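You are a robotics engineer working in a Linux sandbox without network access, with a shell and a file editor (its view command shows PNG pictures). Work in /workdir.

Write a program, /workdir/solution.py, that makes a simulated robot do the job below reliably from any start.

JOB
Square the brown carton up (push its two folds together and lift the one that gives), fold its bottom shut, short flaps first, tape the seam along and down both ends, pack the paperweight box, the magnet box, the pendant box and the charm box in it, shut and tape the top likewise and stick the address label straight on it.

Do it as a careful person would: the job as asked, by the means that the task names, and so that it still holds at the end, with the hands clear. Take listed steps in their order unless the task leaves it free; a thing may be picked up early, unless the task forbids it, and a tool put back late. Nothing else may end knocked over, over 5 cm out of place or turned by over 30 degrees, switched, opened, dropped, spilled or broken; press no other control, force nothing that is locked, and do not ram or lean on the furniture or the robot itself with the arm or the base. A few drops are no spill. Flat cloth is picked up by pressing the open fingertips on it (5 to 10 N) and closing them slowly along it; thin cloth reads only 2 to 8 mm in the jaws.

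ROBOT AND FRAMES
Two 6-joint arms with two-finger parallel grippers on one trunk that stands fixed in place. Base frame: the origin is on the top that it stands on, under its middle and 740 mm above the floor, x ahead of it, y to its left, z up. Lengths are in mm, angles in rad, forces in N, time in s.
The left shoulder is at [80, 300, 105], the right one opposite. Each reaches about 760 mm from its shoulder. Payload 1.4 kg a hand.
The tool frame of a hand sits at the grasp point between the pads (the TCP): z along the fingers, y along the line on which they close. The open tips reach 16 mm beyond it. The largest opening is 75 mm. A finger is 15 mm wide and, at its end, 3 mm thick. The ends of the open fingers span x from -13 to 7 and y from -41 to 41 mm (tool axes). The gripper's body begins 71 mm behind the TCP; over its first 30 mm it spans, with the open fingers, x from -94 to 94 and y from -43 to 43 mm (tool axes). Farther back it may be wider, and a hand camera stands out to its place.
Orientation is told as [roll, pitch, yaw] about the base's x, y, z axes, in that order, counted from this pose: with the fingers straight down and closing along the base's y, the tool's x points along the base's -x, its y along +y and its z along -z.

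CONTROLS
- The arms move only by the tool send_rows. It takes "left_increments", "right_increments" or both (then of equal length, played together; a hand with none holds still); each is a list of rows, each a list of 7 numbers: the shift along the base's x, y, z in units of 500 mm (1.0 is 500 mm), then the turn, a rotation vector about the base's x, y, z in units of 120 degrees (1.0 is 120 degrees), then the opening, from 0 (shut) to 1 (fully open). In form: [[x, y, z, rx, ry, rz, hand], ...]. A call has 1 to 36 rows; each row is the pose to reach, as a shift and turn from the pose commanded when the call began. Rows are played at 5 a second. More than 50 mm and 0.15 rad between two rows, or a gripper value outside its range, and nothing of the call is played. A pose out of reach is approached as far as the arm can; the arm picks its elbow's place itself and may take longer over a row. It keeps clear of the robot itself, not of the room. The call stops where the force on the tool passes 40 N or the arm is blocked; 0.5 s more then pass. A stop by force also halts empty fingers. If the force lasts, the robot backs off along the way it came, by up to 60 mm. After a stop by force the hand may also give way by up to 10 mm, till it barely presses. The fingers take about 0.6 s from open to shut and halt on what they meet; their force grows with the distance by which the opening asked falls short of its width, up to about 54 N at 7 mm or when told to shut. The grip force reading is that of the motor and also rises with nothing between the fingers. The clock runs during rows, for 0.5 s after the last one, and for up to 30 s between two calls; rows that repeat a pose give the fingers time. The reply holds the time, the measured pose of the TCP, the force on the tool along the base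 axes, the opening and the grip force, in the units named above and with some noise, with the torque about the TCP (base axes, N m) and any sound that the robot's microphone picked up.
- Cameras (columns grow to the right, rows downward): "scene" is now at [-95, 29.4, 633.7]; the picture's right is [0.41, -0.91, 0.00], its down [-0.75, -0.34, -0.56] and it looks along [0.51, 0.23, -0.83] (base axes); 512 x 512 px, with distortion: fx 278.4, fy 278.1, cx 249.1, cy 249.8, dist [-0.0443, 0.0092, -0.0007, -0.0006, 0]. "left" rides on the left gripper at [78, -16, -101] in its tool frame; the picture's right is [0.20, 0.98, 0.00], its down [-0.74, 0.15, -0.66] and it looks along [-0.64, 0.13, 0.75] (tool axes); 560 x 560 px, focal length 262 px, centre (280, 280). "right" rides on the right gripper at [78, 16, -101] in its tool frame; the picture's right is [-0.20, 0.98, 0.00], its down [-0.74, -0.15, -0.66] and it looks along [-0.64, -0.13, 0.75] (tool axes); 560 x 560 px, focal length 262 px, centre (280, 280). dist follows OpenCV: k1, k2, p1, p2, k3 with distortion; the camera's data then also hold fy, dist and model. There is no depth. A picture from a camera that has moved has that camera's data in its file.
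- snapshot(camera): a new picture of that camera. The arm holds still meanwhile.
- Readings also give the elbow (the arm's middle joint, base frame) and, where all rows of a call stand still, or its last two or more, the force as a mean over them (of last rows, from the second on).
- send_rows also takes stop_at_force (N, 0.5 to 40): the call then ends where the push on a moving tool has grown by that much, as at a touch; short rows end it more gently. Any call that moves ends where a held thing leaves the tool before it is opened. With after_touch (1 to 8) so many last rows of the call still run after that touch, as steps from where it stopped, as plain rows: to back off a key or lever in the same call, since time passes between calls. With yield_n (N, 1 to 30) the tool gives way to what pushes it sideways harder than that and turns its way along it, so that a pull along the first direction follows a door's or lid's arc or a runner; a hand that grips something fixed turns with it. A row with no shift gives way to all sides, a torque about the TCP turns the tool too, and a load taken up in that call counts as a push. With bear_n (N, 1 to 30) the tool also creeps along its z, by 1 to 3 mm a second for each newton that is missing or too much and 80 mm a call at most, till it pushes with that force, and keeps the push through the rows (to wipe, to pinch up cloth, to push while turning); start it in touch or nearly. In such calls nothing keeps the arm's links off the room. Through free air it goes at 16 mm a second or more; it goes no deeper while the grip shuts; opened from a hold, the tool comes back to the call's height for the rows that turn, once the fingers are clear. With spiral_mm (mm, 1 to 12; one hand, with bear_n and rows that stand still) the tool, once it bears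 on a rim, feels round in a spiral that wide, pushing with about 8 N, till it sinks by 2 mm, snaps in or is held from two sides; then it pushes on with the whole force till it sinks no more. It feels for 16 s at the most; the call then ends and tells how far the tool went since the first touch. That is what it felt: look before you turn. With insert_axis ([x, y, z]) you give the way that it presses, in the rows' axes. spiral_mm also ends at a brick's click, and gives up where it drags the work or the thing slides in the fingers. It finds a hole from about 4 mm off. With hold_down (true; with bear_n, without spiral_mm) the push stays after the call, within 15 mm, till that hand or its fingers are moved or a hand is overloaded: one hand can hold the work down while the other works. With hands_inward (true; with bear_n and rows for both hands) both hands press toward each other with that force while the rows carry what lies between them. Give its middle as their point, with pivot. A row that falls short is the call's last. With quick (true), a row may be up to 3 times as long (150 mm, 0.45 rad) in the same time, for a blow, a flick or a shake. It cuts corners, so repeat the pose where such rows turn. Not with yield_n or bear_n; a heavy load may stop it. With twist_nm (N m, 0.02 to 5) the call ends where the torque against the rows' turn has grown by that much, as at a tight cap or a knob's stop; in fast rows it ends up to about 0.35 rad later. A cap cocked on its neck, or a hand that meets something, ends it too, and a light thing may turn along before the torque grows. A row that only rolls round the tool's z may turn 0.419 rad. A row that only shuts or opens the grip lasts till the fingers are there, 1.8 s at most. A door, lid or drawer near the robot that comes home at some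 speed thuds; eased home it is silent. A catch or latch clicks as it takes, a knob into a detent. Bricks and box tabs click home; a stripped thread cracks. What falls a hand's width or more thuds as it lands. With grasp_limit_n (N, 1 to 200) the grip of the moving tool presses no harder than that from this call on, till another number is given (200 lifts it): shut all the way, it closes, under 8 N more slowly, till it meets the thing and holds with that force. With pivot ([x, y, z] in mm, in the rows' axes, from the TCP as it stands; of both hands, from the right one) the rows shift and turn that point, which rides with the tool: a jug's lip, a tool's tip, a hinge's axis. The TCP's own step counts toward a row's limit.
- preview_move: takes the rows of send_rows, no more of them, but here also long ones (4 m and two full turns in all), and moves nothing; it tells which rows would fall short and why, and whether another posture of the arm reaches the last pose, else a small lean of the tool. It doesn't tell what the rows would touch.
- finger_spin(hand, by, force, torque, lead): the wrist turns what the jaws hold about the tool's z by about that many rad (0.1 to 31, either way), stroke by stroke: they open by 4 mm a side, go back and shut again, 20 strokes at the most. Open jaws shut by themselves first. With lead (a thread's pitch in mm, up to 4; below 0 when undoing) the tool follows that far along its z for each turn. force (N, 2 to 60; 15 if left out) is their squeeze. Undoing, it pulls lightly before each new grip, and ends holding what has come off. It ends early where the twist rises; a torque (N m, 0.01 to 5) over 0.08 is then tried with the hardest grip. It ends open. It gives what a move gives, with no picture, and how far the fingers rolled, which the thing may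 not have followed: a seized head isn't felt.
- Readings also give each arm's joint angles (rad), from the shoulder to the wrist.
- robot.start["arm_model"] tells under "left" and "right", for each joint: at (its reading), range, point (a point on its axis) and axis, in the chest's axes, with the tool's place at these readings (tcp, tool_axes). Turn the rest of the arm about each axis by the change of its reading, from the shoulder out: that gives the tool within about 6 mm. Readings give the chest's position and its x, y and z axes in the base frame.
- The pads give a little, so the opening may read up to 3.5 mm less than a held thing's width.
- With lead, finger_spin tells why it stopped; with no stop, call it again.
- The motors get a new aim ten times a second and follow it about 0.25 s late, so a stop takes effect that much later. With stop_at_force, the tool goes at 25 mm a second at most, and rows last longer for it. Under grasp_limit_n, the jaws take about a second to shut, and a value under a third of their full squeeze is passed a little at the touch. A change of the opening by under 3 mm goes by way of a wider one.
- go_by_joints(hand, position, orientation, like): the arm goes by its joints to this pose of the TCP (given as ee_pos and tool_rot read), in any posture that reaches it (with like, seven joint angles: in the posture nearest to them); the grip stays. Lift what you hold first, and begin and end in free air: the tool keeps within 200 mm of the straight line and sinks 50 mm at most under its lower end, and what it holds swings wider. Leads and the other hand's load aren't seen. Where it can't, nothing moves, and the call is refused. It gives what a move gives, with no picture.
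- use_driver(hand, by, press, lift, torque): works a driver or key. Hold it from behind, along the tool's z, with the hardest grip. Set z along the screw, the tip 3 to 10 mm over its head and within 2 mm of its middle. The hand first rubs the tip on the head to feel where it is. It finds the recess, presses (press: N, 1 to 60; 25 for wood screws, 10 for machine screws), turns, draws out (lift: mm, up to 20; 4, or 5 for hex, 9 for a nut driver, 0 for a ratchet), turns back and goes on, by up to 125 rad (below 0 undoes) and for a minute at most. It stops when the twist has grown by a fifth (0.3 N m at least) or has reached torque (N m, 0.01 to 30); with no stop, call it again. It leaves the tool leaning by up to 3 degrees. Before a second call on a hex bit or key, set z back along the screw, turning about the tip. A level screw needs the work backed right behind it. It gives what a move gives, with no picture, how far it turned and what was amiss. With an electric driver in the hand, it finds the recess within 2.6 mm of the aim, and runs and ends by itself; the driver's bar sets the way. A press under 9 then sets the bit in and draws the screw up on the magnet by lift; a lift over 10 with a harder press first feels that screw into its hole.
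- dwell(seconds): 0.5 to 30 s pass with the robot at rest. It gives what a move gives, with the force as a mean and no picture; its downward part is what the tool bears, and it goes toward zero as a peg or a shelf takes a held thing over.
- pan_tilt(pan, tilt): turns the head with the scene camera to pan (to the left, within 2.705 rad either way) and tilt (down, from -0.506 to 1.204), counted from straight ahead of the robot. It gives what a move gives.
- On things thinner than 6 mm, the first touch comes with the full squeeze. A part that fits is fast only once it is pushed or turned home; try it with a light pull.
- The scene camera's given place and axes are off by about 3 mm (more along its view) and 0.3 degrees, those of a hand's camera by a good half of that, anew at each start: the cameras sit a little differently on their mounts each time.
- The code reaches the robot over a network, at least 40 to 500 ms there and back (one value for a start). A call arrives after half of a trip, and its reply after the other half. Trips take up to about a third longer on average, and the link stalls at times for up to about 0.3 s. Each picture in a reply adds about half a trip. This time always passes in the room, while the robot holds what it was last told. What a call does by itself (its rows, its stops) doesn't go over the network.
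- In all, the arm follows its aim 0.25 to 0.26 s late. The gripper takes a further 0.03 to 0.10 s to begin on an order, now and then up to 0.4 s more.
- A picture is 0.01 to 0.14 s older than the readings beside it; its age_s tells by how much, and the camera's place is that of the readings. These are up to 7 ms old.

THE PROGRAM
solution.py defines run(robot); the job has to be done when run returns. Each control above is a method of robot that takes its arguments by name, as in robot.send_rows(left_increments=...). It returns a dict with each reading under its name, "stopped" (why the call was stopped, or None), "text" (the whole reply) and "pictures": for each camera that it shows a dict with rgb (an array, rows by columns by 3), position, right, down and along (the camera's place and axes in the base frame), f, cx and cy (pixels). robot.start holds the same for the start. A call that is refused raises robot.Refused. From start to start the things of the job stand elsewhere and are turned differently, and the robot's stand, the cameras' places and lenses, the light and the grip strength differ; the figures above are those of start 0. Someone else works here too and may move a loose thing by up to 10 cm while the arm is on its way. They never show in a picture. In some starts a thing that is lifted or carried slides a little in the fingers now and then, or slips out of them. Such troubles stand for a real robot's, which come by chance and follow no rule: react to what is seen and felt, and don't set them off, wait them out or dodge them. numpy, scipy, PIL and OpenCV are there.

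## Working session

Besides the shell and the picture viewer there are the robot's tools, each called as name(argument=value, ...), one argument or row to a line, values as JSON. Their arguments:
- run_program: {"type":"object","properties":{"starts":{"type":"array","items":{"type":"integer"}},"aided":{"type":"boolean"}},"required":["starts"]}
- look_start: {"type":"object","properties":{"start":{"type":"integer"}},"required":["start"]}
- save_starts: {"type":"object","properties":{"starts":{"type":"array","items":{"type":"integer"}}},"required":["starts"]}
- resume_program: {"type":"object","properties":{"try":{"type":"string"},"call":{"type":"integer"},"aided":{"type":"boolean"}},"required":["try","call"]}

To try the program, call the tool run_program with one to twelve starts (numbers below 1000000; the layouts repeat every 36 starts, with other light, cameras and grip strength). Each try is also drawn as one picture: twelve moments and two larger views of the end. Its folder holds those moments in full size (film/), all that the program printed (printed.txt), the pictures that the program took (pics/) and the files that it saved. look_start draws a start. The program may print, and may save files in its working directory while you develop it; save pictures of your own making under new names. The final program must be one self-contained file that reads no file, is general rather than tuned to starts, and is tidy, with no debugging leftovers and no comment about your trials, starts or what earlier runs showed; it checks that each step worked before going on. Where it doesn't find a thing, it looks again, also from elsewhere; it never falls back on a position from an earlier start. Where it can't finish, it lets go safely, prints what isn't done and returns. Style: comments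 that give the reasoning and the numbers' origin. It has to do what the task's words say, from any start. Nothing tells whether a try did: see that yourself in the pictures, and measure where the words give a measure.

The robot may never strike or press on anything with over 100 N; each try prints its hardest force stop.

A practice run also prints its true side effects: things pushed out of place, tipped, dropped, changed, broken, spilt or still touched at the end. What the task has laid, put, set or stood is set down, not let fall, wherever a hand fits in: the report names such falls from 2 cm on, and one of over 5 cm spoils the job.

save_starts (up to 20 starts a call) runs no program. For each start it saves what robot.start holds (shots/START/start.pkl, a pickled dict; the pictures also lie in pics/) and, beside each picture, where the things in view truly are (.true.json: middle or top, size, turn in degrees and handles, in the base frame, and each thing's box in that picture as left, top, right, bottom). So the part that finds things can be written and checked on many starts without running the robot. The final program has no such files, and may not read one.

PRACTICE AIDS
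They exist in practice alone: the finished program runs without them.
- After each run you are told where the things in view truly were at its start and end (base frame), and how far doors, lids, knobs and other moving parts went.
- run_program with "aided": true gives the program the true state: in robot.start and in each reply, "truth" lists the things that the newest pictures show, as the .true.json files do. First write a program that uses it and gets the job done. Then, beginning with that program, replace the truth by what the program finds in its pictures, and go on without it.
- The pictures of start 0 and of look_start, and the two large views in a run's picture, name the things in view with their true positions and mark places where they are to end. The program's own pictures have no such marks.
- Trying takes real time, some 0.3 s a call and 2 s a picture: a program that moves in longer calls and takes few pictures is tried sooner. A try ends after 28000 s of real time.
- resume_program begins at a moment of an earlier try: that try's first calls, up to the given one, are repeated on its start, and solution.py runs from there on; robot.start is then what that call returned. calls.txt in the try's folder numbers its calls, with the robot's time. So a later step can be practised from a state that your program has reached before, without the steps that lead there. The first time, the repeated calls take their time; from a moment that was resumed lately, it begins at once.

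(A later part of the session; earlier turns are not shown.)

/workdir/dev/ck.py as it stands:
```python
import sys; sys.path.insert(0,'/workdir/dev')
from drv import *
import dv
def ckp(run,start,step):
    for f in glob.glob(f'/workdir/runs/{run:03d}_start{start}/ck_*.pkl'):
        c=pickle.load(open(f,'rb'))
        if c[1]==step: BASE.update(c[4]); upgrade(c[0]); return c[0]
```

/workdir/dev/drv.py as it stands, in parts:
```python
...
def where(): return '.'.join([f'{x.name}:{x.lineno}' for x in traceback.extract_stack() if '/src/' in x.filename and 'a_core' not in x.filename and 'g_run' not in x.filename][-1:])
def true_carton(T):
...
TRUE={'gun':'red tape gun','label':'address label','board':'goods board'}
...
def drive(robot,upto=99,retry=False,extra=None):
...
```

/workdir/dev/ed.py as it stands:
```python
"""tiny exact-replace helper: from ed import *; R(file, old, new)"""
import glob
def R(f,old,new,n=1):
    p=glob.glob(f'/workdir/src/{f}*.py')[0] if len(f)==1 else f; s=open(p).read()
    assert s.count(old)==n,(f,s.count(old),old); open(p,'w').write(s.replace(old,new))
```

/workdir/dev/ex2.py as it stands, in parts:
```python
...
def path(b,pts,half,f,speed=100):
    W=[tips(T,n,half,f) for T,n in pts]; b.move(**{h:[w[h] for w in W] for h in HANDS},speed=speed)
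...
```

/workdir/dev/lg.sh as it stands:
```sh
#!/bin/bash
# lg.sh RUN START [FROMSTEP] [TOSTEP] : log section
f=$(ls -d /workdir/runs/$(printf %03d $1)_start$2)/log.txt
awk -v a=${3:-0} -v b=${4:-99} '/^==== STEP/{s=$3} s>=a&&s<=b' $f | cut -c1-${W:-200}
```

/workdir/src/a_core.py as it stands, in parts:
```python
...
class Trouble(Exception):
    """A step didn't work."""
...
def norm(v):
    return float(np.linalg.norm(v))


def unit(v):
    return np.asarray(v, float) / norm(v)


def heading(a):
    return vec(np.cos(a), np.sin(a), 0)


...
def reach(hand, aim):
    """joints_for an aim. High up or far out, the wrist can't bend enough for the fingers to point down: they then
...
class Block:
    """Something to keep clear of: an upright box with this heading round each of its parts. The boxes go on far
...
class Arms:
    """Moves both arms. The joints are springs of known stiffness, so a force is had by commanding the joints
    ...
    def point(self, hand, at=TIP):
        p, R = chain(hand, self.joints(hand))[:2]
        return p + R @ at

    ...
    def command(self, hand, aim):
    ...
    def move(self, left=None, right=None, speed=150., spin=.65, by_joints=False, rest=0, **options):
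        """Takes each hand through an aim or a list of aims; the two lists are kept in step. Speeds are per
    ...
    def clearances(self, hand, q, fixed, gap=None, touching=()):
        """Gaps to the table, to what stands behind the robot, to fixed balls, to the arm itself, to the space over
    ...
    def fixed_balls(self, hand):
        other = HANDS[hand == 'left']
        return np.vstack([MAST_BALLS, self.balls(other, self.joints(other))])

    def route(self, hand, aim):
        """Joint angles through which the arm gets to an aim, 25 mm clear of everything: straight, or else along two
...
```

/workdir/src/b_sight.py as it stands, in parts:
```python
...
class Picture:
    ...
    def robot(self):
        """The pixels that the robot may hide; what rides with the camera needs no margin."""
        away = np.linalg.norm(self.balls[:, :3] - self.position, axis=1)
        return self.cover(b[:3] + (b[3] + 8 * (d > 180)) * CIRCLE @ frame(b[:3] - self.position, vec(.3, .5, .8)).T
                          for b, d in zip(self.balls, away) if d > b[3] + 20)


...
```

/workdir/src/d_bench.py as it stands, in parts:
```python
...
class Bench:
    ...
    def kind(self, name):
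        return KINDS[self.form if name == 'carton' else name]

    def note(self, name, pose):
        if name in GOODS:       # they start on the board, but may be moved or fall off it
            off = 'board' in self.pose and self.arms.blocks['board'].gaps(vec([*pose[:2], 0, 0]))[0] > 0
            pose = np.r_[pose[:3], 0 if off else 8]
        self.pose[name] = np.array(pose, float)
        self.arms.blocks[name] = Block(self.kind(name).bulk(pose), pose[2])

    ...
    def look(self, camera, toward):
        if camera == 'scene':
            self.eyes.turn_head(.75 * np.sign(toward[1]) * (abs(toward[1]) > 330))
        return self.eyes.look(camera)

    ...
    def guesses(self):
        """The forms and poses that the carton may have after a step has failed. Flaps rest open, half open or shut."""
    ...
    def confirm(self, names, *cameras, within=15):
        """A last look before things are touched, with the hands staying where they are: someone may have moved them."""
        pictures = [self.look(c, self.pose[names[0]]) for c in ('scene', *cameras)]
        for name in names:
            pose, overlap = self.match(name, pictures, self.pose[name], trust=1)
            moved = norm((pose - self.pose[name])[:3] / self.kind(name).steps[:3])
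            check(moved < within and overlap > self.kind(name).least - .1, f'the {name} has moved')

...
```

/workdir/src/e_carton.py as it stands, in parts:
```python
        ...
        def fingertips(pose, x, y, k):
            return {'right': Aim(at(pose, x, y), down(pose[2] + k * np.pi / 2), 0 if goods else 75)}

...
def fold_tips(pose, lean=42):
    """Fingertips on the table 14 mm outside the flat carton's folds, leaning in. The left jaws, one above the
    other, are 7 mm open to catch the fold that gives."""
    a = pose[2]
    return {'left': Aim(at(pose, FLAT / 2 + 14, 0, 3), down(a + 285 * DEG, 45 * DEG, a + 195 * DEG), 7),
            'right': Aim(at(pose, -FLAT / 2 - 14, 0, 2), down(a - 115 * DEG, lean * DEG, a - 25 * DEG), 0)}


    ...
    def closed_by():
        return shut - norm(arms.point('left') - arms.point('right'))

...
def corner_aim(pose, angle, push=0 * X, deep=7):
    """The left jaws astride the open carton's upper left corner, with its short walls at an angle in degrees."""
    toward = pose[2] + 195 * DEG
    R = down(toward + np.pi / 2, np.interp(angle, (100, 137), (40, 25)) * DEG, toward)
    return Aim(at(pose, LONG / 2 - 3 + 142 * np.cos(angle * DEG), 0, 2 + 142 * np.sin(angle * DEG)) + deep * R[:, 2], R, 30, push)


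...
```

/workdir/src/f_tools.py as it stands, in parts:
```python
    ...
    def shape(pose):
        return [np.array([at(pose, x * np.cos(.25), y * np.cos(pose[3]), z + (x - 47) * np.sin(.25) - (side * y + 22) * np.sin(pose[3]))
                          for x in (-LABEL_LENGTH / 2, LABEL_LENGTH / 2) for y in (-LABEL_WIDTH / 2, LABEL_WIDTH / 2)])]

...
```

```bash
cd /workdir; W=200 dev/lg.sh 98 110 | grep -v "^   .*| \[" | head -70; grep -E "LABEL|FAILED|CONFIRM|SEE.*label" runs/099_start235/log.txt | cut -c1-220
```

```text
resumed /workdir/runs/092_start110/ck_198.7.pkl 0.3449489742783571
==== STEP 3 squaring the carton up
120 SEE lay_flat_carton:75 carton [286. 105.] [91.] ov 0.98 | true [285. 107.   8.] a=-89 ez=[-100.   -1.   -0.] th=2 
121 202s open_carton:109 L [287 290 61] off[3 2 -2] 1d F[3 2 0] g6
122 205s open_carton:109 R [288 -77 60] off[-0 1 -2] 1d F[2 1 1] g0
123 207s open_carton:110 L [285 290 24] off[1 1 1] 1d F[-2 -1 2] g6 R [289 -77 26] off[0 1 4] 1d F[-0 1 2] g0
124 208s open_carton:110 L [285 289 23] off[2 2 0] 1d F[0 0 1] g6 R [289 -78 26] off[1 1 4] 1d F[0 0 2] g0
125 CONFIRM carton [285. 105.] [90.] ov 0.97 was [286. 105.] [91.]
126 210s open_carton:112 L [286 291  4] off[4 3 1] 1d F[-1 2 7] g6 R [287 -81  2] off[-2 -2 -0] 1d F[-2 -2 0] g0
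127 212s open_carton:119 L [286 291  4] off[-0 0 0] 1d F[-1 -1 3] g6 R [282 -57 -2] off[-4 -12 -2] 2d F[-2 -6 2] g0
128 214s open_carton:121 R [282 -59 -2] off[0 -1 -0] 1d F[2 -2 6] g0
129 216s open_carton:138 L [284 287  6] off[-2 -3 2] 1d F[2 8 -1] g5 R [282 -57 -1] off[-0 2 1] 0d F[-1 -8 7] g0
130 217s open_carton:140 L [280 286 27] off[-6 -5 -3] 2d F[1 9 -1] g5 R [282 -57 -1] off[-0 2 1] 0d F[-2 -10  5] g0
131 218s open_carton:140 L [278 284 29] off[-8 -7 -1] 3d F[0 14 -0] g5 R [282 -56 -0] off[0 3 2] 0d F[-0 -12  3] g0
132 220s open_carton:143 L [276 264 79] off[-11 -8  0] 4d F[0 11 3] g6 R [283 -55  1] off[1 4 4] 1d F[-3 -12 -1] g0
FAILED square_up:185 open_carton:144 Trouble: TEST the fold does not give
While squaring the carton up: TEST the fold does not give.
133 222s  L [279 274 73] off[3 10 -6] 3d F[-0 6 1] g6
134 224s  R [279 -54  0] off[-1 -5 -5] 2d F[1 -2 -2] g0
135 225s  L [270 289 110] off[-1 0 -5] 1d F[-1 -3 -1] g6
136 227s  L [269 288 146] off[-1 -2 -4] 11d F[0 -1 -2] g6
137 228s  L [269 287 180] off[-1 -2 -4] 23d F[-0 1 -1] g6
138 230s  R [268 -73 35] off[-2 -1 -7] 1d F[1 1 -2] g0
139 231s  R [261 -95 73] off[-1 -0 -6] 1d F[-0 1 -2] g0
140 234s  L [326 419 229] off[-4 -1 -1] 1d F[-2 -0 -4] g6
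141 236s  R [333 -418 232] off[3 2 2] 1d F[-4 1 -4] g0
==== STEP 3 squaring the carton up
142 SEE lay_flat_carton:75 carton [280. 122.] [90.] ov 0.97 | true [276. 118.  13.] a=-88 ez=[-100.   -4.   -2.] th=8 
143 240s drag:12 L [370 188 90] off[0 2 5] 1d F[-2 2 -0] g0
144 244s drag:12 R [194 50 87] off[4 -7 2] 0d F[-2 -3 -1] g0
145 246s drag:13 L [370 188 70] off[0 1 5] 1d F[1 0 2] g0 R [193 55 74] off[3 -1 9] 1d F[1 0 1] g0
146 247s drag:13 L [369 186 70] off[0 1 5] 1d F[0 1 1] g0 R [188 57 72] off[1 -1 7] 1d F[-0 0 1] g0
149 CONFIRM carton [276. 118.] [90.] ov 0.83 was [280. 122.] [90.]
150 251s drag:16 L [368 188 11] off[-1 1 1] 0d F[0 -2 4] g0 R [187 55 11] off[-2 -2 1] 1d F[0 2 4] g0
151 252s drag:18 L [376 180 10] off[-19 15 -0] 5d F[-4 3 9] g0 R [202 44 10] off[-13  9  0] 3d F[-2 4 8] g0
152 254s drag:21 L [389 170  9] off[-25 20 -1] 6d F[-6 4 9] g0 R [213 36 10] off[-15 10 -0] 4d F[-2 4 9] g0
153 255s drag:21 L [390 169  9] off[-30 24 -1] 8d F[-7 5 9] g0 R [214 36 10] off[-17 10 -0] 4d F[-2 4 9] g0
154 256s drag:22 L [391 171 12] off[0 2 3] 2d F[4 -2 2] g0 R [211 37 11] off[-2 2 1] 1d F[0 1 3] g0
155 258s drag:23 L [393 167 76] off[-2 2 -9] 1d F[-1 0 -3] g0 R [214 35 77] off[-1 0 -8] 1d F[1 -1 -2] g0
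156 SEE lay_flat_carton:75 carton [300. 103.] [92.] ov 0.98 | true [298. 102.  10.] a=-87 ez=[-100.   -5.   -0.] th=4 
157 261s open_carton:109 L [295 287 61] off[2 1 -2] 1d F[3 0 0] g6
158 264s open_carton:109 R [309 -80 60] off[2 0 -2] 1d F[3 2 1] g0
159 266s open_carton:110 L [293 287 25] off[-0 1 2] 1d F[1 -1 1] g6 R [309 -81 26] off[2 0 4] 1d F[0 0 0] g0
160 267s open_carton:110 L [294 287 25] off[1 2 2] 1d F[1 -0 2] g6 R [307 -82 24] off[1 -1 2] 1d F[2 1 1] g0
161 CONFIRM carton [299. 102.] [92.] ov 0.98 was [300. 103.] [92.]
162 269s open_carton:112 L [296 288  4] off[3 3 1] 1d F[-0 3 6] g6 R [305 -83  2] off[-1 -2 0] 1d F[-1 0 1] g0
163 271s open_carton:119 L [296 288  4] off[-0 0 0] 1d F[-1 -1 3] g5 R [302 -55 -2] off[-1 -8 -2] 1d F[-1 -5 1] g0
164 273s open_carton:121 R [303 -56 -3] off[1 -1 -0] 1d F[2 -2 6] g0
165 275s open_carton:138 L [295 284  7] off[-1 -4 3] 1d F[-1 9 1] g6 R [302 -55 -1] off[-1 1 1] 0d F[-0 -9 5] g0
166 276s open_carton:140 L [288 275 33] off[-8 -12  5] 5d F[-0 6 2] g6 R [301 -54 -1] off[-2 2 1] 1d F[0 -8 3] g0
167 278s open_carton:143 L [281 241 89] off[-16 -28 11] 10d F[1 2 -1] g6 R [295 -27 21] off[-8 29 23] 9d F[0 -2 -2] g0
168 280s open_carton:145 L [298 147 148] off[-3 -0 -0] 2d F[-1 6 3] g6 R [306 -54  1] off[3 2 3] 1d F[0 -3 -3] g0
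169 282s set_creases:174 L [292 130 124] off[-5  5 -10] 2d F[-1 2 1] g30
170 284s set_creases:176 R [309 -187 101] off[1 -0 -6] 1d F[-3 1 -2] g0
171 287s set_creases:177 L [293 55 81] off[-6  6 -11] 2d F[-2 2 0] g30
172 291s set_creases:178 L [279 192 201] off[-1 -0 -4] 0d F[-0 -2 -1] g30
173 SEE square_up:189 carton [318.  15.] [102. 176.] ov 0.96 | true [329. -49.  10.] a=-77 ez=[-98. -22.   0.] th=4 
FAILED square_up:189 check:27 Trouble: the carton has not stayed open
While squaring the carton up: the carton has not stayed open.
174 293s  L [279 192 201] off[-0 -0 -0] 0d F[0 -0 0] g30
175 295s  R [310 -187 101] off[1 0 -1] 0d F[-0 1 0] g0
176 296s  L [272 213 236] off[-1 -0 -4] 10d F[2 -0 0] g30
177 298s  L [273 213 272] off[-0 -0 -3] 19d F[-0 1 -3] g30
178 300s  R [301 -208 132] off[1 1 -8] 1d F[-0 1 -1] g0
179 301s  R [290 -231 174] off[-1 -1 -4] 1d F[-2 2 -2] g0
180 308s  R [329 -415 225] off[-1 5 -5] 2d F[0 -0 -1] g0
While squaring the carton up: there is no free way for the left hand to [330. 420. 230.].
181 312s  L [273 213 273] off[-0 -0 0] 0d F[-0 1 -1] g30
182 314s  R [330 -414 225] off[1 1 -0] 0d F[-2 0 -1] g0
183 319s  R [330 -417 226] off[0 3 -4] 1d F[1 0 0] g0
461 SEE stick_label:388 carton [298. -21.] [12. 89. 89. 90.  2.] ov 0.95 | true [297. -21.  52.] a=12 ez=[ -0.  -0. 100.] th=87 bt=90 fb=90 ft=90 rt=91
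486 SEE take_label:335 label [245. 587.] [-16.] ov 0.84 | true [242.0, 586.0, 75.0] 76.0 tilt 0
500 CONFIRM carton [298. -22.] [12. 89. 87. 90.  3.] ov 0.95 was [298. -21.] [12. 89. 89. 90.  2.]
520 SEE stick_label:399 carton [297. -21.] [12. 89. 76. 90.  2.] ov 0.96 | true [297. -20.  52.] a=12 ez=[ -0.  -0. 100.] th=87 bt=90 ft=90 rt=91
   LABELEND 522 [289.0, -21.0, 105.0] -79.0 tilt 1 | [297. -20.  52.] a=12 ez=[ -0.  -0. 100.] th=87 bt=90 ft=90 rt=91
538 CONFIRM board [ 313. -392.] [-22.] ov 0.95 was [ 313. -390.] [-22.]
```

```bash
cd /workdir && cat > /tmp/t6.py <<'EOF'
import sys; sys.path.insert(0,'/workdir/dev')
from ck import *
b=ckp(92,110,3); A=b.arms
b.form='tube'; b.note('carton',vec(318,15,102*DEG,176*DEG))
pose=vec(299,102,92*DEG); b.maybe=[('flat',pose)]+[('tube',vec(300,45,92*DEG,a*DEG)) for a in (25,60)]
parts=[part for form,p in b.guesses() for part in KINDS[form].shape(p)]
A.blocks['carton']=Block([np.vstack(parts)],102*DEG)
aim=corner_aim(vec(300,40,92*DEG),95,deep=-80).but(p=vec(273,213,273)); q,m=reach('left',aim); print((q/DEG).round(),m)
A.sent['left']=A.command('left',aim); A.aim['left']=aim
A.joints=lambda h:A.sent[h]; A.sent['right']=A.command('right',PARK['right'])
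print(dict(zip(['table','behind','fixed','self','column']+list(A.blocks),A.clearances('left',q,A.fixed_balls('left')).round().tolist())))
e=A.command('left',PARK['left']); print((e/DEG).round(),A.clearances('left',e,A.fixed_balls('left')).round())
for t in np.linspace(0,1,6): print(A.clearances('left',q+(e-q)*t,A.fixed_balls('left')).round())
try: print(A.route('left',PARK['left']))
except Trouble as t: print(t)
EOF
python /tmp/t6.py; tail -12 runs/098_start110/log.txt | cut -c1-200; ls runs/098_start110/film
```

```text
[ 10. -23.  95.  82.  40.  -9.] 0.0991094621297739
{'table': 166.0, 'behind': 96.0, 'fixed': 202.0, 'self': 82.0, 'column': 34.0, 'gun': 118.0, 'label': 310.0, 'paperweight box': 596.0, 'magnet box': 506.0, 'pendant box': 610.0, 'charm box': 519.0, 'board': 504.0, 'carton': 26.0, 'counter': 685.0, 'oven': 830.0}
[ 25. -16.  94.  67.   1.   2.] [170. 138. 202. 106.  88. 116. 205. 684. 577. 674. 572. 562.  24. 813. 957.]
[166.  96. 202.  82.  34. 118. 310. 596. 506. 610. 519. 504.  26. 685. 830.]
[167. 104. 202.  85.  45. 118. 309. 616. 524. 634. 543. 518.  25. 707. 852.]
[168. 112. 202.  87.  56. 118. 298. 643. 550. 665. 571. 542.  25. 737. 881.]
[169. 121. 202.  91.  67. 117. 267. 677. 576. 673. 571. 561.  24. 772. 912.]
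[170. 129. 202.  98.  77. 116. 234. 684. 576. 674. 572. 562.  24. 803. 941.]
[170. 138. 202. 106.  88. 116. 205. 684. 577. 674. 572. 562.  24. 813. 957.]
[array([ 0.3, -0.4,  1.7,  1.4,  0.2, -0.4])]
183 319s  R [330 -417 226] off[0 3 -4] 1d F[1 0 0] g0
While squaring the carton up: there is no free way for the left hand to [330. 420. 230.].
184 324s  L [273 213 273] off[-0 -0 0] 0d F[0 1 0] g30
185 325s  R [331 -416 227] off[1 1 0] 0d F[-1 -1 0] g0
186 330s  R [332 -418 228] off[2 2 -2] 1d F[1 -0 1] g0
While squaring the carton up: there is no free way for the left hand to [330. 420. 230.].
187 335s  L [273 213 273] off[0 -0 -0] 0d F[-1 -0 1] g30
188 336s  R [332 -417 228] off[0 1 -0] 0d F[-0 -1 0] g0
189 341s  R [331 -418 228] off[1 2 -2] 1d F[1 0 0] g0
While letting go: there is no free way for the left hand to [330. 420. 230.].
Not done: squaring the carton up; standing it bottom up; folding the short bottom flaps.
END [329. -49.  11.] a=-77 ez=[-98. -22.  -1.] th=4 
00_0s.png
01_27s.png
02_47s.png
03_71s.png
04_96s.png
05_114s.png
06_152s.png
07_181s.png
08_220s.png
09_258s.png
10_292s.png
11_346s.png
```

```bash
cd /workdir && python - <<'EOF'
import sys; sys.path.insert(0,'/workdir/dev')
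from ed import *
R('g','if bench.tries and done:',"if bench.tries and 'carton' in bench.pose:")
R('d',"if self.form != 'tube' or pose[3] > 7 * DEG:        # any flatter, and it is flat","if self.form != 'tube' or 7 * DEG < pose[3] < 140 * DEG:        # any flatter, and it is flat")
R('a','def route(self, hand, aim):','def route(self, hand, aim, growth=1 / 12):')
R('a','''Where an end is nearer to something, the gap may grow by 1 in 12 from there."""''','''Where an end is nearer to something, the gap is to grow from there or, if
        it can't, not to shrink."""''')
R('a','''at_start + norm((q - start) * lever) / 12, at_end + norm((q - end) * lever) / 12)''','''at_start + growth * norm((q - start) * lever), at_end + growth * norm((q - end) * lever))''')
R('a','''        raise Trouble(f'there is no free way for the {hand} hand to {aim.p.round()}')
''','''        check(growth, f'there is no free way for the {hand} hand to {aim.p.round()}')
        return self.route(hand, aim, 0)
''')
EOF
cat > solution.py <<'EOF'
import sys; sys.path.insert(0,'/workdir/dev')
from drv import *
import dv
def run(robot):
    chk=dv.check; n={}
    def check(c,what):
        n[what]=n.get(what,0)+1
        if what in('the fold does not give',) and n[what]==1: raise Trouble('TEST '+what)
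        chk(c,what)
    dv.check=check
    mv=Arms.move
    def m(s,*a,**k):
        mv(s,*a,**k)
        if where().startswith(('open_carton:1','raise_walls','set_creases')) and s.point('left')[2]<160 and n.get('a finger has landed on the carton'):
            b=BENCH[0]; b.eyes.look('scene'); print('    TRUE',s.robot.n,true_carton(s.robot.fresh))
            if n['a finger has landed on the carton']==2: b.eyes.look('left'); b.eyes.look('right')
    Arms.move=m
    drive(robot,upto=4,retry=True)
EOF
```

```text
(no output)
```

resume_program(
  try="092_start110",
  call=119,
  aided=true,
)

```text
start 110: the program ran to its end; ended at 499 s after 210 calls; force stops 0; side effects: order goods tipped; order goods on the floor; order paperweight on the floor; order magnet on the floor; order pendant on the floor; order charm on the floor; picture: runs/100_start110/film.png
truly, at the start (base frame, mm): paperweight box middle [362.0, -132.0, 28.0], turned 105.0 degrees; brown carton inside top [346.0, 175.0, 74.0], turned 94.0 degrees; magnet box middle [340.0, -35.0, 28.0], turned 97.0 degrees; pendant box middle [264.0, -154.0, 28.0], turned 100.0 degrees; charm box middle [242.0, -56.0, 28.0], turned 108.0 degrees; address label middle [319.0, 660.0, 75.0], turned 121.0 degrees; brown carton back bottom flap middle [378.0, 317.0, 11.0], turned to 0.0 degrees (shut 90.0, open 0.0); brown carton back wall middle [292.0, 312.0, 11.0], turned to 178.0 degrees (shut 90.0, open 0.0); brown carton front bottom flap middle [388.0, 178.0, 2.0], turned to 0.0 degrees (shut 90.0, open 0.0); brown carton left bottom flap middle [386.0, 147.0, 8.0], turned to 0.0 degrees (shut 90.0, open 0.0); brown carton left wall middle [303.0, 142.0, 8.0], turned to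 2.0 degrees (shut 90.0, open 0.0); brown carton back top flap middle [206.0, 306.0, 11.0], turned to 0.0 degrees (shut 90.0, open 0.0); goods board middle [302.0, -94.0, 4.0], turned 102.0 degrees; brown carton front top flap middle [215.0, 166.0, 2.0], turned to 0.0 degrees (shut 90.0, open 0.0); brown carton left top flap middle [221.0, 136.0, 8.0], turned to 0.0 degrees (shut 90.0, open 0.0); red tape gun middle [224.0, 468.0, 29.0], turned -176.0 degrees
truly, at the end (base frame, mm): brown carton inside top [412.0, -232.0, 74.0], turned 105.0 degrees; address label middle [319.0, 660.0, 75.0], turned 121.0 degrees; red tape gun middle [224.0, 468.0, 29.0], turned -176.0 degrees; brown carton left top flap middle [297.0, -294.0, 11.0], turned to -0.5 degrees (shut 90.0, open 0.0); brown carton left wall middle [376.0, -273.0, 11.0], turned to 4.5 degrees (shut 90.0, open 0.0); brown carton front top flap middle [285.0, -265.0, 2.0], turned to 0.7 degrees (shut 90.0, open 0.0); label feeder middle [297.0, 647.0, 38.0], turned 121.0 degrees; brown carton left bottom flap middle [456.0, -252.0, 11.0], turned to -0.1 degrees (shut 90.0, open 0.0); brown carton back top flap middle [250.0, -130.0, 17.0], turned to 0.1 degrees (shut 90.0, open 0.0); brown carton back wall middle [334.0, -109.0, 17.0], turned to 175.5 degrees (shut 90.0, open 0.0); brown carton back bottom flap middle [417.0, -87.0, 16.0], turned to 0.5 degrees (shut 90.0, open 0.0)
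truly, parts that move: brown carton back bottom flap turns from 90 (shut) to 0 (open) degrees: 0 at the start, 0 to 0.6 on the way, 0.5 at the end; brown carton back wall turns from 90 (shut) to 0 (open) degrees: 178 at the start, 130.1 to 178 on the way, 175.5 at the end; brown carton front bottom flap turns from 90 (shut) to 0 (open) degrees: 0 at the start, 0 to 0.6 on the way, 0.3 at the end; brown carton left bottom flap turns from 90 (shut) to 0 (open) degrees: 0 at the start, -0.1 to 0 on the way, -0.1 at the end; brown carton left wall turns from 90 (shut) to 0 (open) degrees: 2 at the start, 2 to 49.9 on the way, 4.5 at the end; brown carton back top flap turns from 90 (shut) to 0 (open) degrees: 0 at the start, 0 to 0.1 on the way, 0.1 at the end; brown carton front top flap turns from 90 (shut) to 0 (open) degrees: 0 at the start, -0.4 to 1 on the way, 0.7 at the end; brown carton left top flap turns from 90 (shut) to 0 (open) degrees: 0 at the start, -0.6 to 0.7 on the way, -0.5 at the end
```

```bash
cd /workdir && W=170 dev/lg.sh 100 110 | grep -E "TRUE|FAILED|REVIEW|carton \[|open_carton:1[2-4]|open_carton:119|raise_walls|set_creases" | head -75
```

```text
120 SEE lay_flat_carton:75 carton [286. 105.] [91.] ov 0.98 | true [285. 107.   7.] a=-89 ez=[-100.   -1.   -0.] th=2 
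125 CONFIRM carton [285. 105.] [90.] ov 0.97 was [286. 105.] [91.]
    TRUE 128 [285. 116.   7.] a=-90 ez=[-100.   -1.    0.] th=2 
128 212s open_carton:119 L [286 292  4] off[-0 1 0] 1d F[-1 -2 3] g6 R [283 -57 -2] off[-4 -12 -2] 2d F[-2 -5 0] g0
    TRUE 130 [285. 116.   7.] a=-90 ez=[-100.   -1.    0.] th=2 
130 215s open_carton:121 R [283 -58 -2] off[0 -1 -0] 1d F[1 -3 7] g0
    TRUE 132 [285. 115.   7.] a=-90 ez=[-100.   -0.   -0.] th=2 
132 218s open_carton:138 L [285 288  6] off[-1 -4 1] 1d F[-0 7 -0] g5 R [283 -56 -1] off[0 2 1] 0d F[-0 -8 8] g0
    TRUE 134 [283. 115.  18.] a=-89 ez=[-100.   -2.    0.] th=4 
134 220s open_carton:140 L [281 286 27] off[-6 -5 -3] 2d F[0 9 -1] g5 R [283 -56 -1] off[-0 2 1] 0d F[-0 -10  5] g0
    TRUE 136 [282. 114.  18.] a=-89 ez=[-100.   -2.   -1.] th=12 
136 221s open_carton:140 L [279 284 29] off[-8 -7 -0] 3d F[-0 12 0] g5 R [283 -55 -0] off[-0 3 2] 0d F[0 -12  6] g0
    TRUE 138 [280. 105.  44.] a=-88 ez=[-100.   -3.   -0.] th=34 
138 224s open_carton:143 L [276 265 79] off[-10 -7  0] 3d F[2 10 4] g6 R [284 -54  2] off[1 4 4] 1d F[-0 -10  1] g0
FAILED square_up:185 open_carton:144 Trouble: TEST the fold does not give
REVIEW flat
   carton [279. 123.] [90.] | [280. 136.  20.] a=-87 ez=[-100.   -5.   -2.] th=34 
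154 SEE lay_flat_carton:75 carton [279. 122.] [90.] ov 0.96 | true [275. 119.  14.] a=-89 ez=[-100.   -3.   -2.] th=9 
161 CONFIRM carton [274. 119.] [91.] ov 0.66 was [279. 122.] [90.]
FAILED square_up:184 lay_flat_carton:99 drag:14 confirm:152 check:27 Trouble: the carton has moved
REVIEW flat
   carton [280. 123.] [90.] | [278. 140.  13.] a=-88 ez=[-100.   -4.    2.] th=9 
176 SEE lay_flat_carton:75 carton [279. 122.] [90.] ov 0.96 | true [275. 119.  14.] a=-89 ez=[-100.   -3.   -2.] th=9 
183 CONFIRM carton [274. 119.] [91.] ov 0.66 was [279. 122.] [90.]
FAILED square_up:184 lay_flat_carton:99 drag:14 confirm:152 check:27 Trouble: the carton has moved
REVIEW flat
   carton [280. 123.] [90.] | [278. 140.  13.] a=-88 ez=[-100.   -4.    2.] th=9 
198 SEE lay_flat_carton:75 carton [279. 122.] [90.] ov 0.96 | true [275. 119.  14.] a=-89 ez=[-100.   -3.   -2.] th=9 
205 CONFIRM carton [279. 119.] [89.] ov 0.89 was [279. 122.] [90.]
212 SEE lay_flat_carton:75 carton [295. 117.] [92.] ov 0.98 | true [293. 117.  10.] a=-87 ez=[-100.   -5.    0.] th=4 
    TRUE 214 [293. 117.  10.] a=-87 ez=[-100.   -5.    0.] th=4 
    TRUE 216 [293. 117.  10.] a=-87 ez=[-100.   -5.    0.] th=4 
    TRUE 218 [293. 117.  10.] a=-87 ez=[-100.   -5.    0.] th=4 
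    TRUE 220 [293. 117.  10.] a=-87 ez=[-100.   -5.    0.] th=4 
221 CONFIRM carton [295. 117.] [92.] ov 0.98 was [295. 117.] [92.]
    TRUE 223 [293. 117.  10.] a=-87 ez=[-100.   -5.    0.] th=4 
    TRUE 225 [293. 132.  12.] a=-87 ez=[-100.   -5.    0.] th=6 
227 362s open_carton:119 L [290 303  4] off[0 1 0] 1d F[-1 -2 3] g6 R [294 -41 -3] off[-2 -8 -3] 1d F[-4 -7 2] g0
    TRUE 229 [293. 132.  12.] a=-87 ez=[-100.   -5.   -0.] th=6 
231 366s open_carton:121 R [295 -41 -2] off[1 -1 0] 1d F[1 -2 7] g0
    TRUE 233 [293. 131.  12.] a=-87 ez=[-100.   -5.   -0.] th=6 
235 370s open_carton:138 L [288 299  5] off[-2 -4 1] 1d F[-0 8 1] g5 R [294 -40 -1] off[-1 1 1] 1d F[1 -9 6] g0
    TRUE 237 [289. 129.  33.] a=-86 ez=[-100.   -6.   -0.] th=24 
239 373s open_carton:140 L [282 291 32] off[-8 -12  3] 4d F[-3 3 -3] g6 R [293 -38 -1] off[-2 3 1] 1d F[0 -4 1] g0
    TRUE 241 [286. 125.  63.] a=-86 ez=[-100.   -7.    0.] th=49 
243 377s open_carton:143 L [278 261 86] off[-12 -23  8] 8d F[0 5 -1] g6 R [289 -23 10] off[-6 19 12] 5d F[0 -3 -3] g0
    TRUE 245 [306.  88. 131.] a=-89 ez=[-99.  -8.  10.] th=30 
247 381s open_carton:145 L [292 160 145] off[-3 -3 -3] 2d F[0 2 3] g6 R [298 -31  9] off[3 11 12] 3d F[-1 -2 -2] g0
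    TRUE 249 [311.  78. 143.] a=-91 ez=[-99.  -7.  11.] th=27 
251 385s set_creases:174 L [288 145 124] off[-3  5 -10] 2d F[0 2 -0] g30
    TRUE 253 [324. -39.  22.] a=-81 ez=[-99. -16.  -1.] th=15 
255 390s set_creases:176 R [298 -171 101] off[-1 0 -7] 1d F[0 2 -2] g0
    TRUE 257 [324. -39.  22.] a=-81 ez=[-99. -16.  -1.] th=15 
259 394s set_creases:177 L [286 69 82] off[-6  6 -10] 2d F[-2 2 -1] g30
260 400s set_creases:178 L [273 208 202] off[-0 1 -3] 1d F[-2 -2 -2] g30
261 SEE square_up:189 carton [323.  37.] [ 92. 166.] ov 0.92 | true [324. -39.  22.] a=-81 ez=[-99. -16.  -0.] th=15 
FAILED square_up:189 check:27 Trouble: the carton has not stayed open
REVIEW tube
   carton [ 336. -112.] [100.  18.] | [324. -39.  22.] a=-81 ez=[-99. -16.  -0.] th=15 
    TRUE 275 [324. -39.  22.] a=-81 ez=[-99. -16.  -0.] th=15 
277 425s raise_walls:163 L [288 150 85] off[5 2 -0] 1d F[-0 1 -1] g30
    TRUE 279 [324. -39.  22.] a=-81 ez=[-99. -16.  -1.] th=15 
281 429s raise_walls:163 R [362 -238  53] off[5 -3 1] 1d F[1 -1 2] g0
    TRUE 283 [324. -39.  22.] a=-81 ez=[-99. -16.  -0.] th=15 
285 433s raise_walls:164 L [294 134 70] off[4 1 4] 1d F[1 1 1] g30
    TRUE 287 [324. -39.  22.] a=-81 ez=[-99. -16.  -0.] th=15 
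289 436s raise_walls:164 L [289 132 63] off[3 -0 2] 0d F[1 1 1] g30
    TRUE 291 [324. -40.  22.] a=-81 ez=[-99. -16.  -0.] th=15 
293 440s raise_walls:165 L [297 112 40] off[2 -1 3] 1d F[-0 1 2] g30 R [365 -209  35] off[11 9 33] 7d F[1 -4 15] g0
    TRUE 295 [ 335. -102.   97.] a=-76 ez=[-97. -23.  -1.] th=3 
297 447s raise_walls:166 L [322 -22 145] off[1 -3 6] 2d F[-0 2 -0] g30 R [373 -214  22] off[19 3 20] 5d F[1 -3 9] g0
    TRUE 299 [ 335. -106.  100.] a=-76 ez=[-97. -25.  -0.] th=2 
301 452s set_creases:174 L [318 -26 137] off[-9 19 3] 2d F[-6 15 10] g31
    TRUE 303 [ 343. -129.   93.] a=-75 ez=[-96. -28.   4.] th=2 
305 456s set_creases:176 R [375 -342 112] off[-1 3 -0] 1d F[-2 3 -1] g0
```

```bash
cd /workdir && grep -h -B1 "set_creases" runs/092_start*/log.txt runs/088_start*/log.txt | grep open_carton | sed 's/.* R /R /' | awk '{print $2,$3,$4,$5,$6,$7}' | tr '\n' ';' ; echo; grep -h "CONFIRM" runs/092_start*/log.txt | awk '{for(i=1;i<=NF;i++) if($i=="ov") print $3,$(i+1)}' | sort | awk '{a[$1]=a[$1]" "$2} END{for(k in a) print k,substr(a[k],1,60)}'
python - <<'EOF'
import sys; sys.path.insert(0,'/workdir/dev')
from ed import *
R('d',"overlap > self.kind(name).least - .1, f'the {name} has moved')","overlap > self.kind(name).least - .2, f'the {name} has moved')")
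R('d',"7 * DEG < pose[3] < 140 * DEG:        # any flatter, and it is flat","20 * DEG < pose[3] < 140 * DEG:       # any flatter, and it is pressed flat again")
R('d','''        self.packed = []
''','''        self.bent = False                   # whether its creases have given once
        self.packed = []
''')
R('/workdir/dev/drv.py','''    if not hasattr(b,'maybe'): b.maybe=[]
''','''    if not hasattr(b,'maybe'): b.maybe=[]
    if not hasattr(b,'bent'): b.bent=False
''')
R('e','''        if norm(start[:2] - goal[:2]) < 20 and abs(to_turn) < 6 * DEG:''','''        if norm(start[:2] - goal[:2]) < 20 and abs(to_turn) < 6 * DEG and (attempt or not bench.bent):''')
R('e','''    """Slides the flat carton in front of the robot, with the fold that gives on the left."""''','''    """Slides the flat carton in front of the robot, with the fold that gives on the left. That also presses it
    flat again if an attempt to open it has failed."""''')
R('e','''        push = force * unit(fold - right.p)
''','''        push = ease * force * unit(fold - right.p)
''')
R('e','''    middle = right.p + (LONG / 2 + 12) * u          # of the wall that stays down
''','''    middle = right.p + (LONG / 2 + 12) * u          # of the wall that stays down
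    ease = .55 if bench.bent else 1                 # creases that have given once need about half the force
''')
R('e','''    check(closed_by() > 12, 'the fold does not give')
''','''    bench.bent |= closed_by() > 12
    check(closed_by() > 12, 'the fold does not give')
''')
R('e','''    check(abs(norm(arms.point('left') - arms.point('right')) - np.hypot(LONG, SHORT)) < 27, 'the fold has slipped away')
''','''    check(abs(shut - closed_by() - np.hypot(LONG, SHORT)) < 27, 'the fold has slipped away')
''')
R('e','''    arms.move(left=[corner_aim(pose, angle, -np.interp''','''    check(arms.point('right')[2] < 9, 'a finger has landed on something else')
    arms.move(left=[corner_aim(pose, angle, -np.interp''')
EOF
```

```text
[284 -49 7] off[2 9 9];[285 -25 9] off[2 11 11];[287 -206 8] off[-3 11 9];[310 -203 7] off[-3 8 8];[283 -113 5] off[2 7 7];[285 -71 9] off[3 10 10];[294 -183 9] off[-3 9 9];[284 -26 9] off[2 10 12];[291 -163 7] off[0 8 10];[286 -5 8] off[3 12 11];[285 -26 8] off[2 9 9];[308 -31 9] off[4 9 11];[313 -203 6] off[-3 11 8];[287 -206 7] off[-3 10 8];[302 -133 4] off[-1 8 6];[285 -74 6] off[1 8 7];[285 -70 10] off[5 9 10];[306 -162 5] off[-2 10 8];[297 -180 9] off[-3 10 9];[291 -15 11] off[5 12 12];[286 -70 7] off[2 9 8];
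charm  0.84 0.87 0.91 0.91 0.92 0.93
board  0.14 0.18 0.21 0.21 0.22 0.81 0.85 0.87 0.91 0.94 0.94 0.94
paperweight  0.78 0.80 0.80 0.92 0.94 0.94
magnet  0.85 0.91 0.93 0.96 0.96 0.97
carton  0.90 0.91 0.91 0.93 0.94 0.95 0.95 0.95 0.95 0.95 0.95 0.95
pendant  0.83 0.91 0.94 0.95 0.96 0.97
```

```bash
cd /workdir && python - <<'EOF'
import sys; sys.path.insert(0,'/workdir/dev')
from ed import *
R('e','np.interp(angle, (0, 50), (7, 1))','np.interp(angle, (0, 50), (7, 2.2))')
EOF
cat > solution.py <<'EOF'
import sys; sys.path.insert(0,'/workdir/dev')
from drv import *
import dv
def run(robot):
    chk=dv.check; n={}
    def check(c,what):
        n[what]=n.get(what,0)+1
        if what in('the fold does not give','the fold has slipped away','the carton has slipped from the hands') and n[what]==1: raise Trouble('TEST '+what)
        chk(c,what)
    dv.check=check
    mv=Arms.move
    def m(s,*a,**k):
        mv(s,*a,**k)
        if where().startswith(('open_carton:14','open_carton:15','raise_walls','set_creases')) and n.get('a finger has landed on the carton',0)>1:
            b=BENCH[0]; b.eyes.look('scene'); print('    TRUE',s.robot.n,true_carton(s.robot.fresh))
    Arms.move=m
    drive(robot,upto=6,retry=True)
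EOF
```

```text
(no output)
```

resume_program(
  try="092_start110",
  call=119,
  aided=true,
)

```text
start 110: the program ran to its end; ended at 486 s after 181 calls; force stops 0; side effects: order goods was pushed out of place; picture: runs/101_start110/film.png
truly, at the start (base frame, mm): paperweight box middle [362.0, -132.0, 28.0], turned 105.0 degrees; brown carton inside top [346.0, 175.0, 74.0], turned 94.0 degrees; magnet box middle [340.0, -35.0, 28.0], turned 97.0 degrees; pendant box middle [264.0, -154.0, 28.0], turned 100.0 degrees; charm box middle [242.0, -56.0, 28.0], turned 108.0 degrees; address label middle [319.0, 660.0, 75.0], turned 121.0 degrees; brown carton back bottom flap middle [378.0, 317.0, 11.0], turned to 0.0 degrees (shut 90.0, open 0.0); brown carton back wall middle [292.0, 312.0, 11.0], turned to 178.0 degrees (shut 90.0, open 0.0); brown carton front bottom flap middle [388.0, 178.0, 2.0], turned to 0.0 degrees (shut 90.0, open 0.0); brown carton left bottom flap middle [386.0, 147.0, 8.0], turned to 0.0 degrees (shut 90.0, open 0.0); brown carton left wall middle [303.0, 142.0, 8.0], turned to 2.0 degrees (shut 90.0, open 0.0); brown carton back top flap middle [206.0, 306.0, 11.0], turned to 0.0 degrees (shut 90.0, open 0.0); goods board middle [302.0, -94.0, 4.0], turned 102.0 degrees; brown carton front top flap middle [215.0, 166.0, 2.0], turned to 0.0 degrees (shut 90.0, open 0.0); brown carton left top flap middle [221.0, 136.0, 8.0], turned to 0.0 degrees (shut 90.0, open 0.0); red tape gun middle [224.0, 468.0, 29.0], turned -176.0 degrees
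truly, at the end (base frame, mm): paperweight box middle [383.0, -366.0, 28.0], turned 111.0 degrees; brown carton inside top [377.0, -105.0, 74.0], turned 99.0 degrees; magnet box middle [352.0, -270.0, 28.0], turned 102.0 degrees; pendant box middle [287.0, -396.0, 28.0], turned 105.0 degrees; charm box middle [257.0, -300.0, 28.0], turned 113.0 degrees; address label middle [319.0, 660.0, 75.0], turned 121.0 degrees; red tape gun middle [224.0, 468.0, 29.0], turned -176.0 degrees; goods board middle [320.0, -333.0, 4.0], turned 107.0 degrees; label feeder middle [297.0, 647.0, 38.0], turned 121.0 degrees; brown carton left top flap middle [257.0, -156.0, 17.0], turned to 0.4 degrees (shut 90.0, open 0.0); brown carton left wall middle [338.0, -143.0, 17.0], turned to 9.4 degrees (shut 90.0, open 0.0); brown carton left bottom flap middle [420.0, -130.0, 17.0], turned to 0.0 degrees (shut 90.0, open 0.0); brown carton front top flap middle [248.0, -126.0, 2.0], turned to 0.0 degrees (shut 90.0, open 0.0); brown carton back bottom flap middle [396.0, 38.0, 28.0], turned to 0.5 degrees (shut 90.0, open 0.0); brown carton back wall middle [311.0, 24.0, 29.0], turned to 170.6 degrees (shut 90.0, open 0.0); brown carton right top flap middle [225.0, 42.0, 13.0], turned to -0.1 degrees (shut 90.0, open 0.0)
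truly, parts that move: brown carton back bottom flap turns from 90 (shut) to 0 (open) degrees: 0 at the start, 0 to 0.6 on the way, 0.5 at the end; brown carton back wall turns from 90 (shut) to 0 (open) degrees: 178 at the start, 146 to 178 on the way, 170.6 at the end; brown carton front bottom flap turns from 90 (shut) to 0 (open) degrees: 0 at the start, 0 to 0.1 on the way, 0.1 at the end; brown carton left bottom flap turns from 90 (shut) to 0 (open) degrees: 0 at the start, 0 to 0 on the way, 0 at the end; brown carton left wall turns from 90 (shut) to 0 (open) degrees: 2 at the start, 2 to 34 on the way, 9.4 at the end; brown carton back top flap turns from 90 (shut) to 0 (open) degrees: 0 at the start, 0 to 0 on the way, 0 at the end; brown carton front top flap turns from 90 (shut) to 0 (open) degrees: 0 at the start, 0 to 0 on the way, 0 at the end; brown carton left top flap turns from 90 (shut) to 0 (open) degrees: 0 at the start, 0 to 0.5 on the way, 0.4 at the end
```

```bash
cd /workdir && W=170 dev/lg.sh 101 110 | grep -E "TRUE|FAILED|REVIEW|carton \[|open_carton:1[45]|raise_walls|set_creases|STEP|END" | head -75
```

```text
==== STEP 3 squaring the carton up
120 SEE lay_flat_carton:76 carton [286. 105.] [91.] ov 0.98 | true [285. 107.   7.] a=-89 ez=[-100.   -1.   -0.] th=2 
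125 CONFIRM carton [285. 105.] [90.] ov 0.97 was [286. 105.] [91.]
129 216s open_carton:140 L [284 287  6] off[-3 -4 1] 1d F[1 8 -0] g5 R [283 -57 -1] off[-0 1 1] 0d F[1 -9 9] g0
130 217s open_carton:142 L [279 286 28] off[-7 -5 -1] 2d F[-2 8 -0] g5 R [283 -56 -1] off[-0 2 1] 0d F[-0 -11  3] g0
131 219s open_carton:142 L [278 284 30] off[-8 -8 1] 3d F[1 14 0] g5 R [284 -55  0] off[0 3 2] 0d F[3 -14  5] g0
132 220s open_carton:145 L [275 265 78] off[-12 -7  0] 4d F[-0 11 1] g6 R [285 -54  2] off[1 4 4] 1d F[4 -10  0] g0
FAILED square_up:189 open_carton:147 Trouble: TEST the fold does not give
REVIEW flat
   carton [280. 122.] [90.] | [281. 135.  11.] a=-86 ez=[-100.   -7.    3.] th=2 
==== STEP 3 squaring the carton up
148 SEE lay_flat_carton:76 carton [280. 121.] [90.] ov 0.96 | true [275. 118.  14.] a=-88 ez=[-100.   -4.   -2.] th=9 
155 CONFIRM carton [274. 119.] [91.] ov 0.66 was [280. 121.] [90.]
162 SEE lay_flat_carton:76 carton [300. 103.] [91.] ov 0.98 | true [298. 103.  10.] a=-88 ez=[-100.   -4.   -0.] th=4 
167 CONFIRM carton [299. 103.] [91.] ov 0.98 was [300. 103.] [91.]
    TRUE 172 [298. 117.  13.] a=-88 ez=[-100.   -3.   -0.] th=7 
172 284s open_carton:140 L [296 285  6] off[-1 -3 2] 1d F[-1 5 1] g6 R [299 -56 -2] off[-0 0 0] 0d F[0 -4 8] g0
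    TRUE 174 [295. 115.  23.] a=-87 ez=[-100.   -5.   -1.] th=16 
174 286s open_carton:142 L [291 281 27] off[-7 -7 -2] 3d F[1 4 -1] g6 R [299 -55 -2] off[-0 1 0] 0d F[-0 -6 7] g0
    TRUE 176 [295. 115.  24.] a=-87 ez=[-100.   -5.   -1.] th=16 
176 288s open_carton:142 L [291 280 29] off[-7 -8 -0] 3d F[-1 5 -0] g6 R [299 -55 -2] off[-0 1 1] 0d F[1 -6 5] g0
    TRUE 178 [295. 114.  29.] a=-87 ez=[-100.   -5.   -1.] th=21 
178 289s open_carton:142 L [290 275 35] off[-7 -14  7] 5d F[0 5 1] g6 R [298 -53 -1] off[-1 3 1] 1d F[1 -7 2] g0
    TRUE 180 [294. 108.  53.] a=-87 ez=[-100.   -5.   -1.] th=26 
180 292s open_carton:145 L [289 259 78] off[-8 -10  0] 4d F[-1 3 -2] g6 R [298 -52 -1] off[-1 3 2] 1d F[0 -4 0] g0
    TRUE 182 [301.  67. 121.] a=-89 ez=[-100.   -2.   -0.] th=29 
182 295s open_carton:148 L [301 148 149] off[0 -0 1] 1d F[0 7 3] g6 R [298 -52 -1] off[-1 3 1] 1d F[-1 -1 -1] g0
FAILED square_up:189 open_carton:149 Trouble: TEST the fold has slipped away
REVIEW flat
   carton [312.  66.] [86.] | [305. 103.  22.] a=-87 ez=[-99.  -4.  13.] th=5 
==== STEP 3 squaring the carton up
196 SEE lay_flat_carton:76 carton [312.  65.] [86.] ov 0.97 | true [310.  65.  11.] a=-92 ez=[-100.    4.   -1.] th=5 
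203 CONFIRM carton [310.  64.] [87.] ov 0.65 was [312.  65.] [86.]
210 SEE lay_flat_carton:76 carton [307. 113.] [92.] ov 0.98 | true [306. 113.  10.] a=-88 ez=[-100.   -4.   -0.] th=4 
215 CONFIRM carton [307. 113.] [91.] ov 0.98 was [307. 113.] [92.]
    TRUE 220 [305. 127.  13.] a=-88 ez=[-100.   -4.   -1.] th=7 
220 357s open_carton:140 L [301 295  7] off[-2 -4 3] 1d F[2 7 0] g6 R [306 -46 -2] off[-1 0 0] 1d F[1 -4 7] g0
    TRUE 222 [302. 124.  24.] a=-87 ez=[-100.   -5.   -1.] th=16 
222 359s open_carton:142 L [296 291 29] off[-8 -8 -0] 3d F[0 4 -2] g6 R [306 -45 -2] off[-1 1 0] 1d F[1 -5 6] g0
    TRUE 224 [302. 124.  24.] a=-87 ez=[-100.   -5.   -1.] th=17 
224 361s open_carton:142 L [296 290 31] off[-8 -9 2] 3d F[1 8 -2] g6 R [306 -45 -2] off[-1 1 1] 0d F[3 -7 7] g0
    TRUE 226 [302. 115.  47.] a=-87 ez=[-100.   -5.   -0.] th=31 
226 363s open_carton:145 L [297 273 76] off[-7 -7 -2] 3d F[0 4 -1] g6 R [306 -44 -1] off[-0 2 1] 0d F[0 -4 1] g0
    TRUE 228 [307.  75. 121.] a=-88 ez=[-100.   -3.    1.] th=28 
228 367s open_carton:148 L [305 157 150] off[-2 -1 2] 1d F[0 3 1] g6 R [306 -43 -1] off[-1 3 1] 1d F[0 0 -0] g0
    TRUE 230 [308.  65. 133.] a=-89 ez=[-100.   -3.    1.] th=24 
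230 369s set_creases:178 L [299 139 125] off[-4 4 -9] 2d F[1 2 1] g30
    TRUE 232 [322. -43.  16.] a=-81 ez=[-99. -16.  -1.] th=9 
232 372s set_creases:180 R [308 -178 102] off[-2 -2 -6] 1d F[-2 2 -2] g0
    TRUE 234 [322. -44.  16.] a=-81 ez=[-99. -16.  -1.] th=9 
234 376s set_creases:181 L [298 64 84] off[-7 5 -8] 2d F[-1 1 -0] g30
    TRUE 236 [322. -44.  16.] a=-81 ez=[-99. -16.  -0.] th=9 
236 380s set_creases:182 L [285 201 201] off[-1 -2 -4] 1d F[-1 -3 -2] g30
237 SEE square_up:193 carton [319.  25.] [ 95. 172.] ov 0.93 | true [322. -44.  16.] a=-81 ez=[-99. -16.  -0.] th=9 
FAILED square_up:193 check:27 Trouble: the carton has not stayed open
REVIEW flat
   carton [328. -42.] [97.] | [321. -13.  30.] a=-77 ez=[-97. -23.  11.] th=9 
==== STEP 3 squaring the carton up
250 SEE lay_flat_carton:76 carton [327. -43.] [97.] ov 0.95 | true [322. -43.  16.] a=-81 ez=[-99. -15.  -0.] th=9 
257 CONFIRM carton [327. -46.] [96.] ov 0.60 was [327. -43.] [97.]
FAILED square_up:188 lay_flat_carton:100 drag:14 confirm:153 check:27 Trouble: the carton has moved
REVIEW flat
   carton [328. -42.] [97.] | [321. -13.  30.] a=-77 ez=[-97. -23.  11.] th=9 
==== STEP 3 squaring the carton up
277 SEE lay_flat_carton:76 carton [327. -43.] [97.] ov 0.95 | true [322. -43.  16.] a=-81 ez=[-99. -15.  -0.] th=9 
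284 CONFIRM carton [327. -45.] [96.] ov 0.59 was [327. -43.] [97.]
FAILED square_up:188 lay_flat_carton:100 drag:14 confirm:153 check:27 Trouble: the carton has moved
END [322. -43.  16.] a=-81 ez=[-99. -15.  -0.] th=9 
```

```bash
cd /workdir && python - <<'EOF'
import sys; sys.path.insert(0,'/workdir/dev')
from ed import *
R('e','''    ease = .55 if bench.bent else 1                 # creases that have given once need about half the force
''','')
R('e','push = ease * force','push = force')
R('e','''    tips, u = fold_tips(pose, 12), heading(pose[2])
''','''    tips, u = fold_tips(pose, 12), heading(pose[2])
    wide = 20 * bench.bent          # a fold that has given once stands up to 20 mm high, so the upper jaw is raised
    raised = wide / 2 * unit(UP - u)
    tips['left'] = tips['left'].but(raised + wide / 3 * u, gap=7 + wide)
''')
R('e','''    check(max(left.p[2], right.p[2]) < 9,''','''    check(max(left.p[2] - raised[2], right.p[2]) < 9,''')
R('e','''right.but(36 * u, push=u - 1.5 * UP)], speed=50)
    tips = fold_tips(pose)
    arms.move(right=tips['right'].but(p=arms.point('right'), push=2 * u - 5 * UP), rest=1)
''','''right.but((36 + wide / 3) * u, push=u - 1.5 * UP)], speed=50)
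    tips = fold_tips(pose)
    arms.move(left=left.but(-raised, gap=7, push=-2 * UP), right=tips['right'].but(p=arms.point('right'), push=2 * u - 5 * UP), rest=1)
''')
R('e','''    bench.confirm(names, *fingertips(way[0]))
''','''    bench.confirm(names, *([] if bench.bent and 'carton' in names else fingertips(way[0])))     # from close by it isn't flat
''')
EOF
```

```text
(no output)
```

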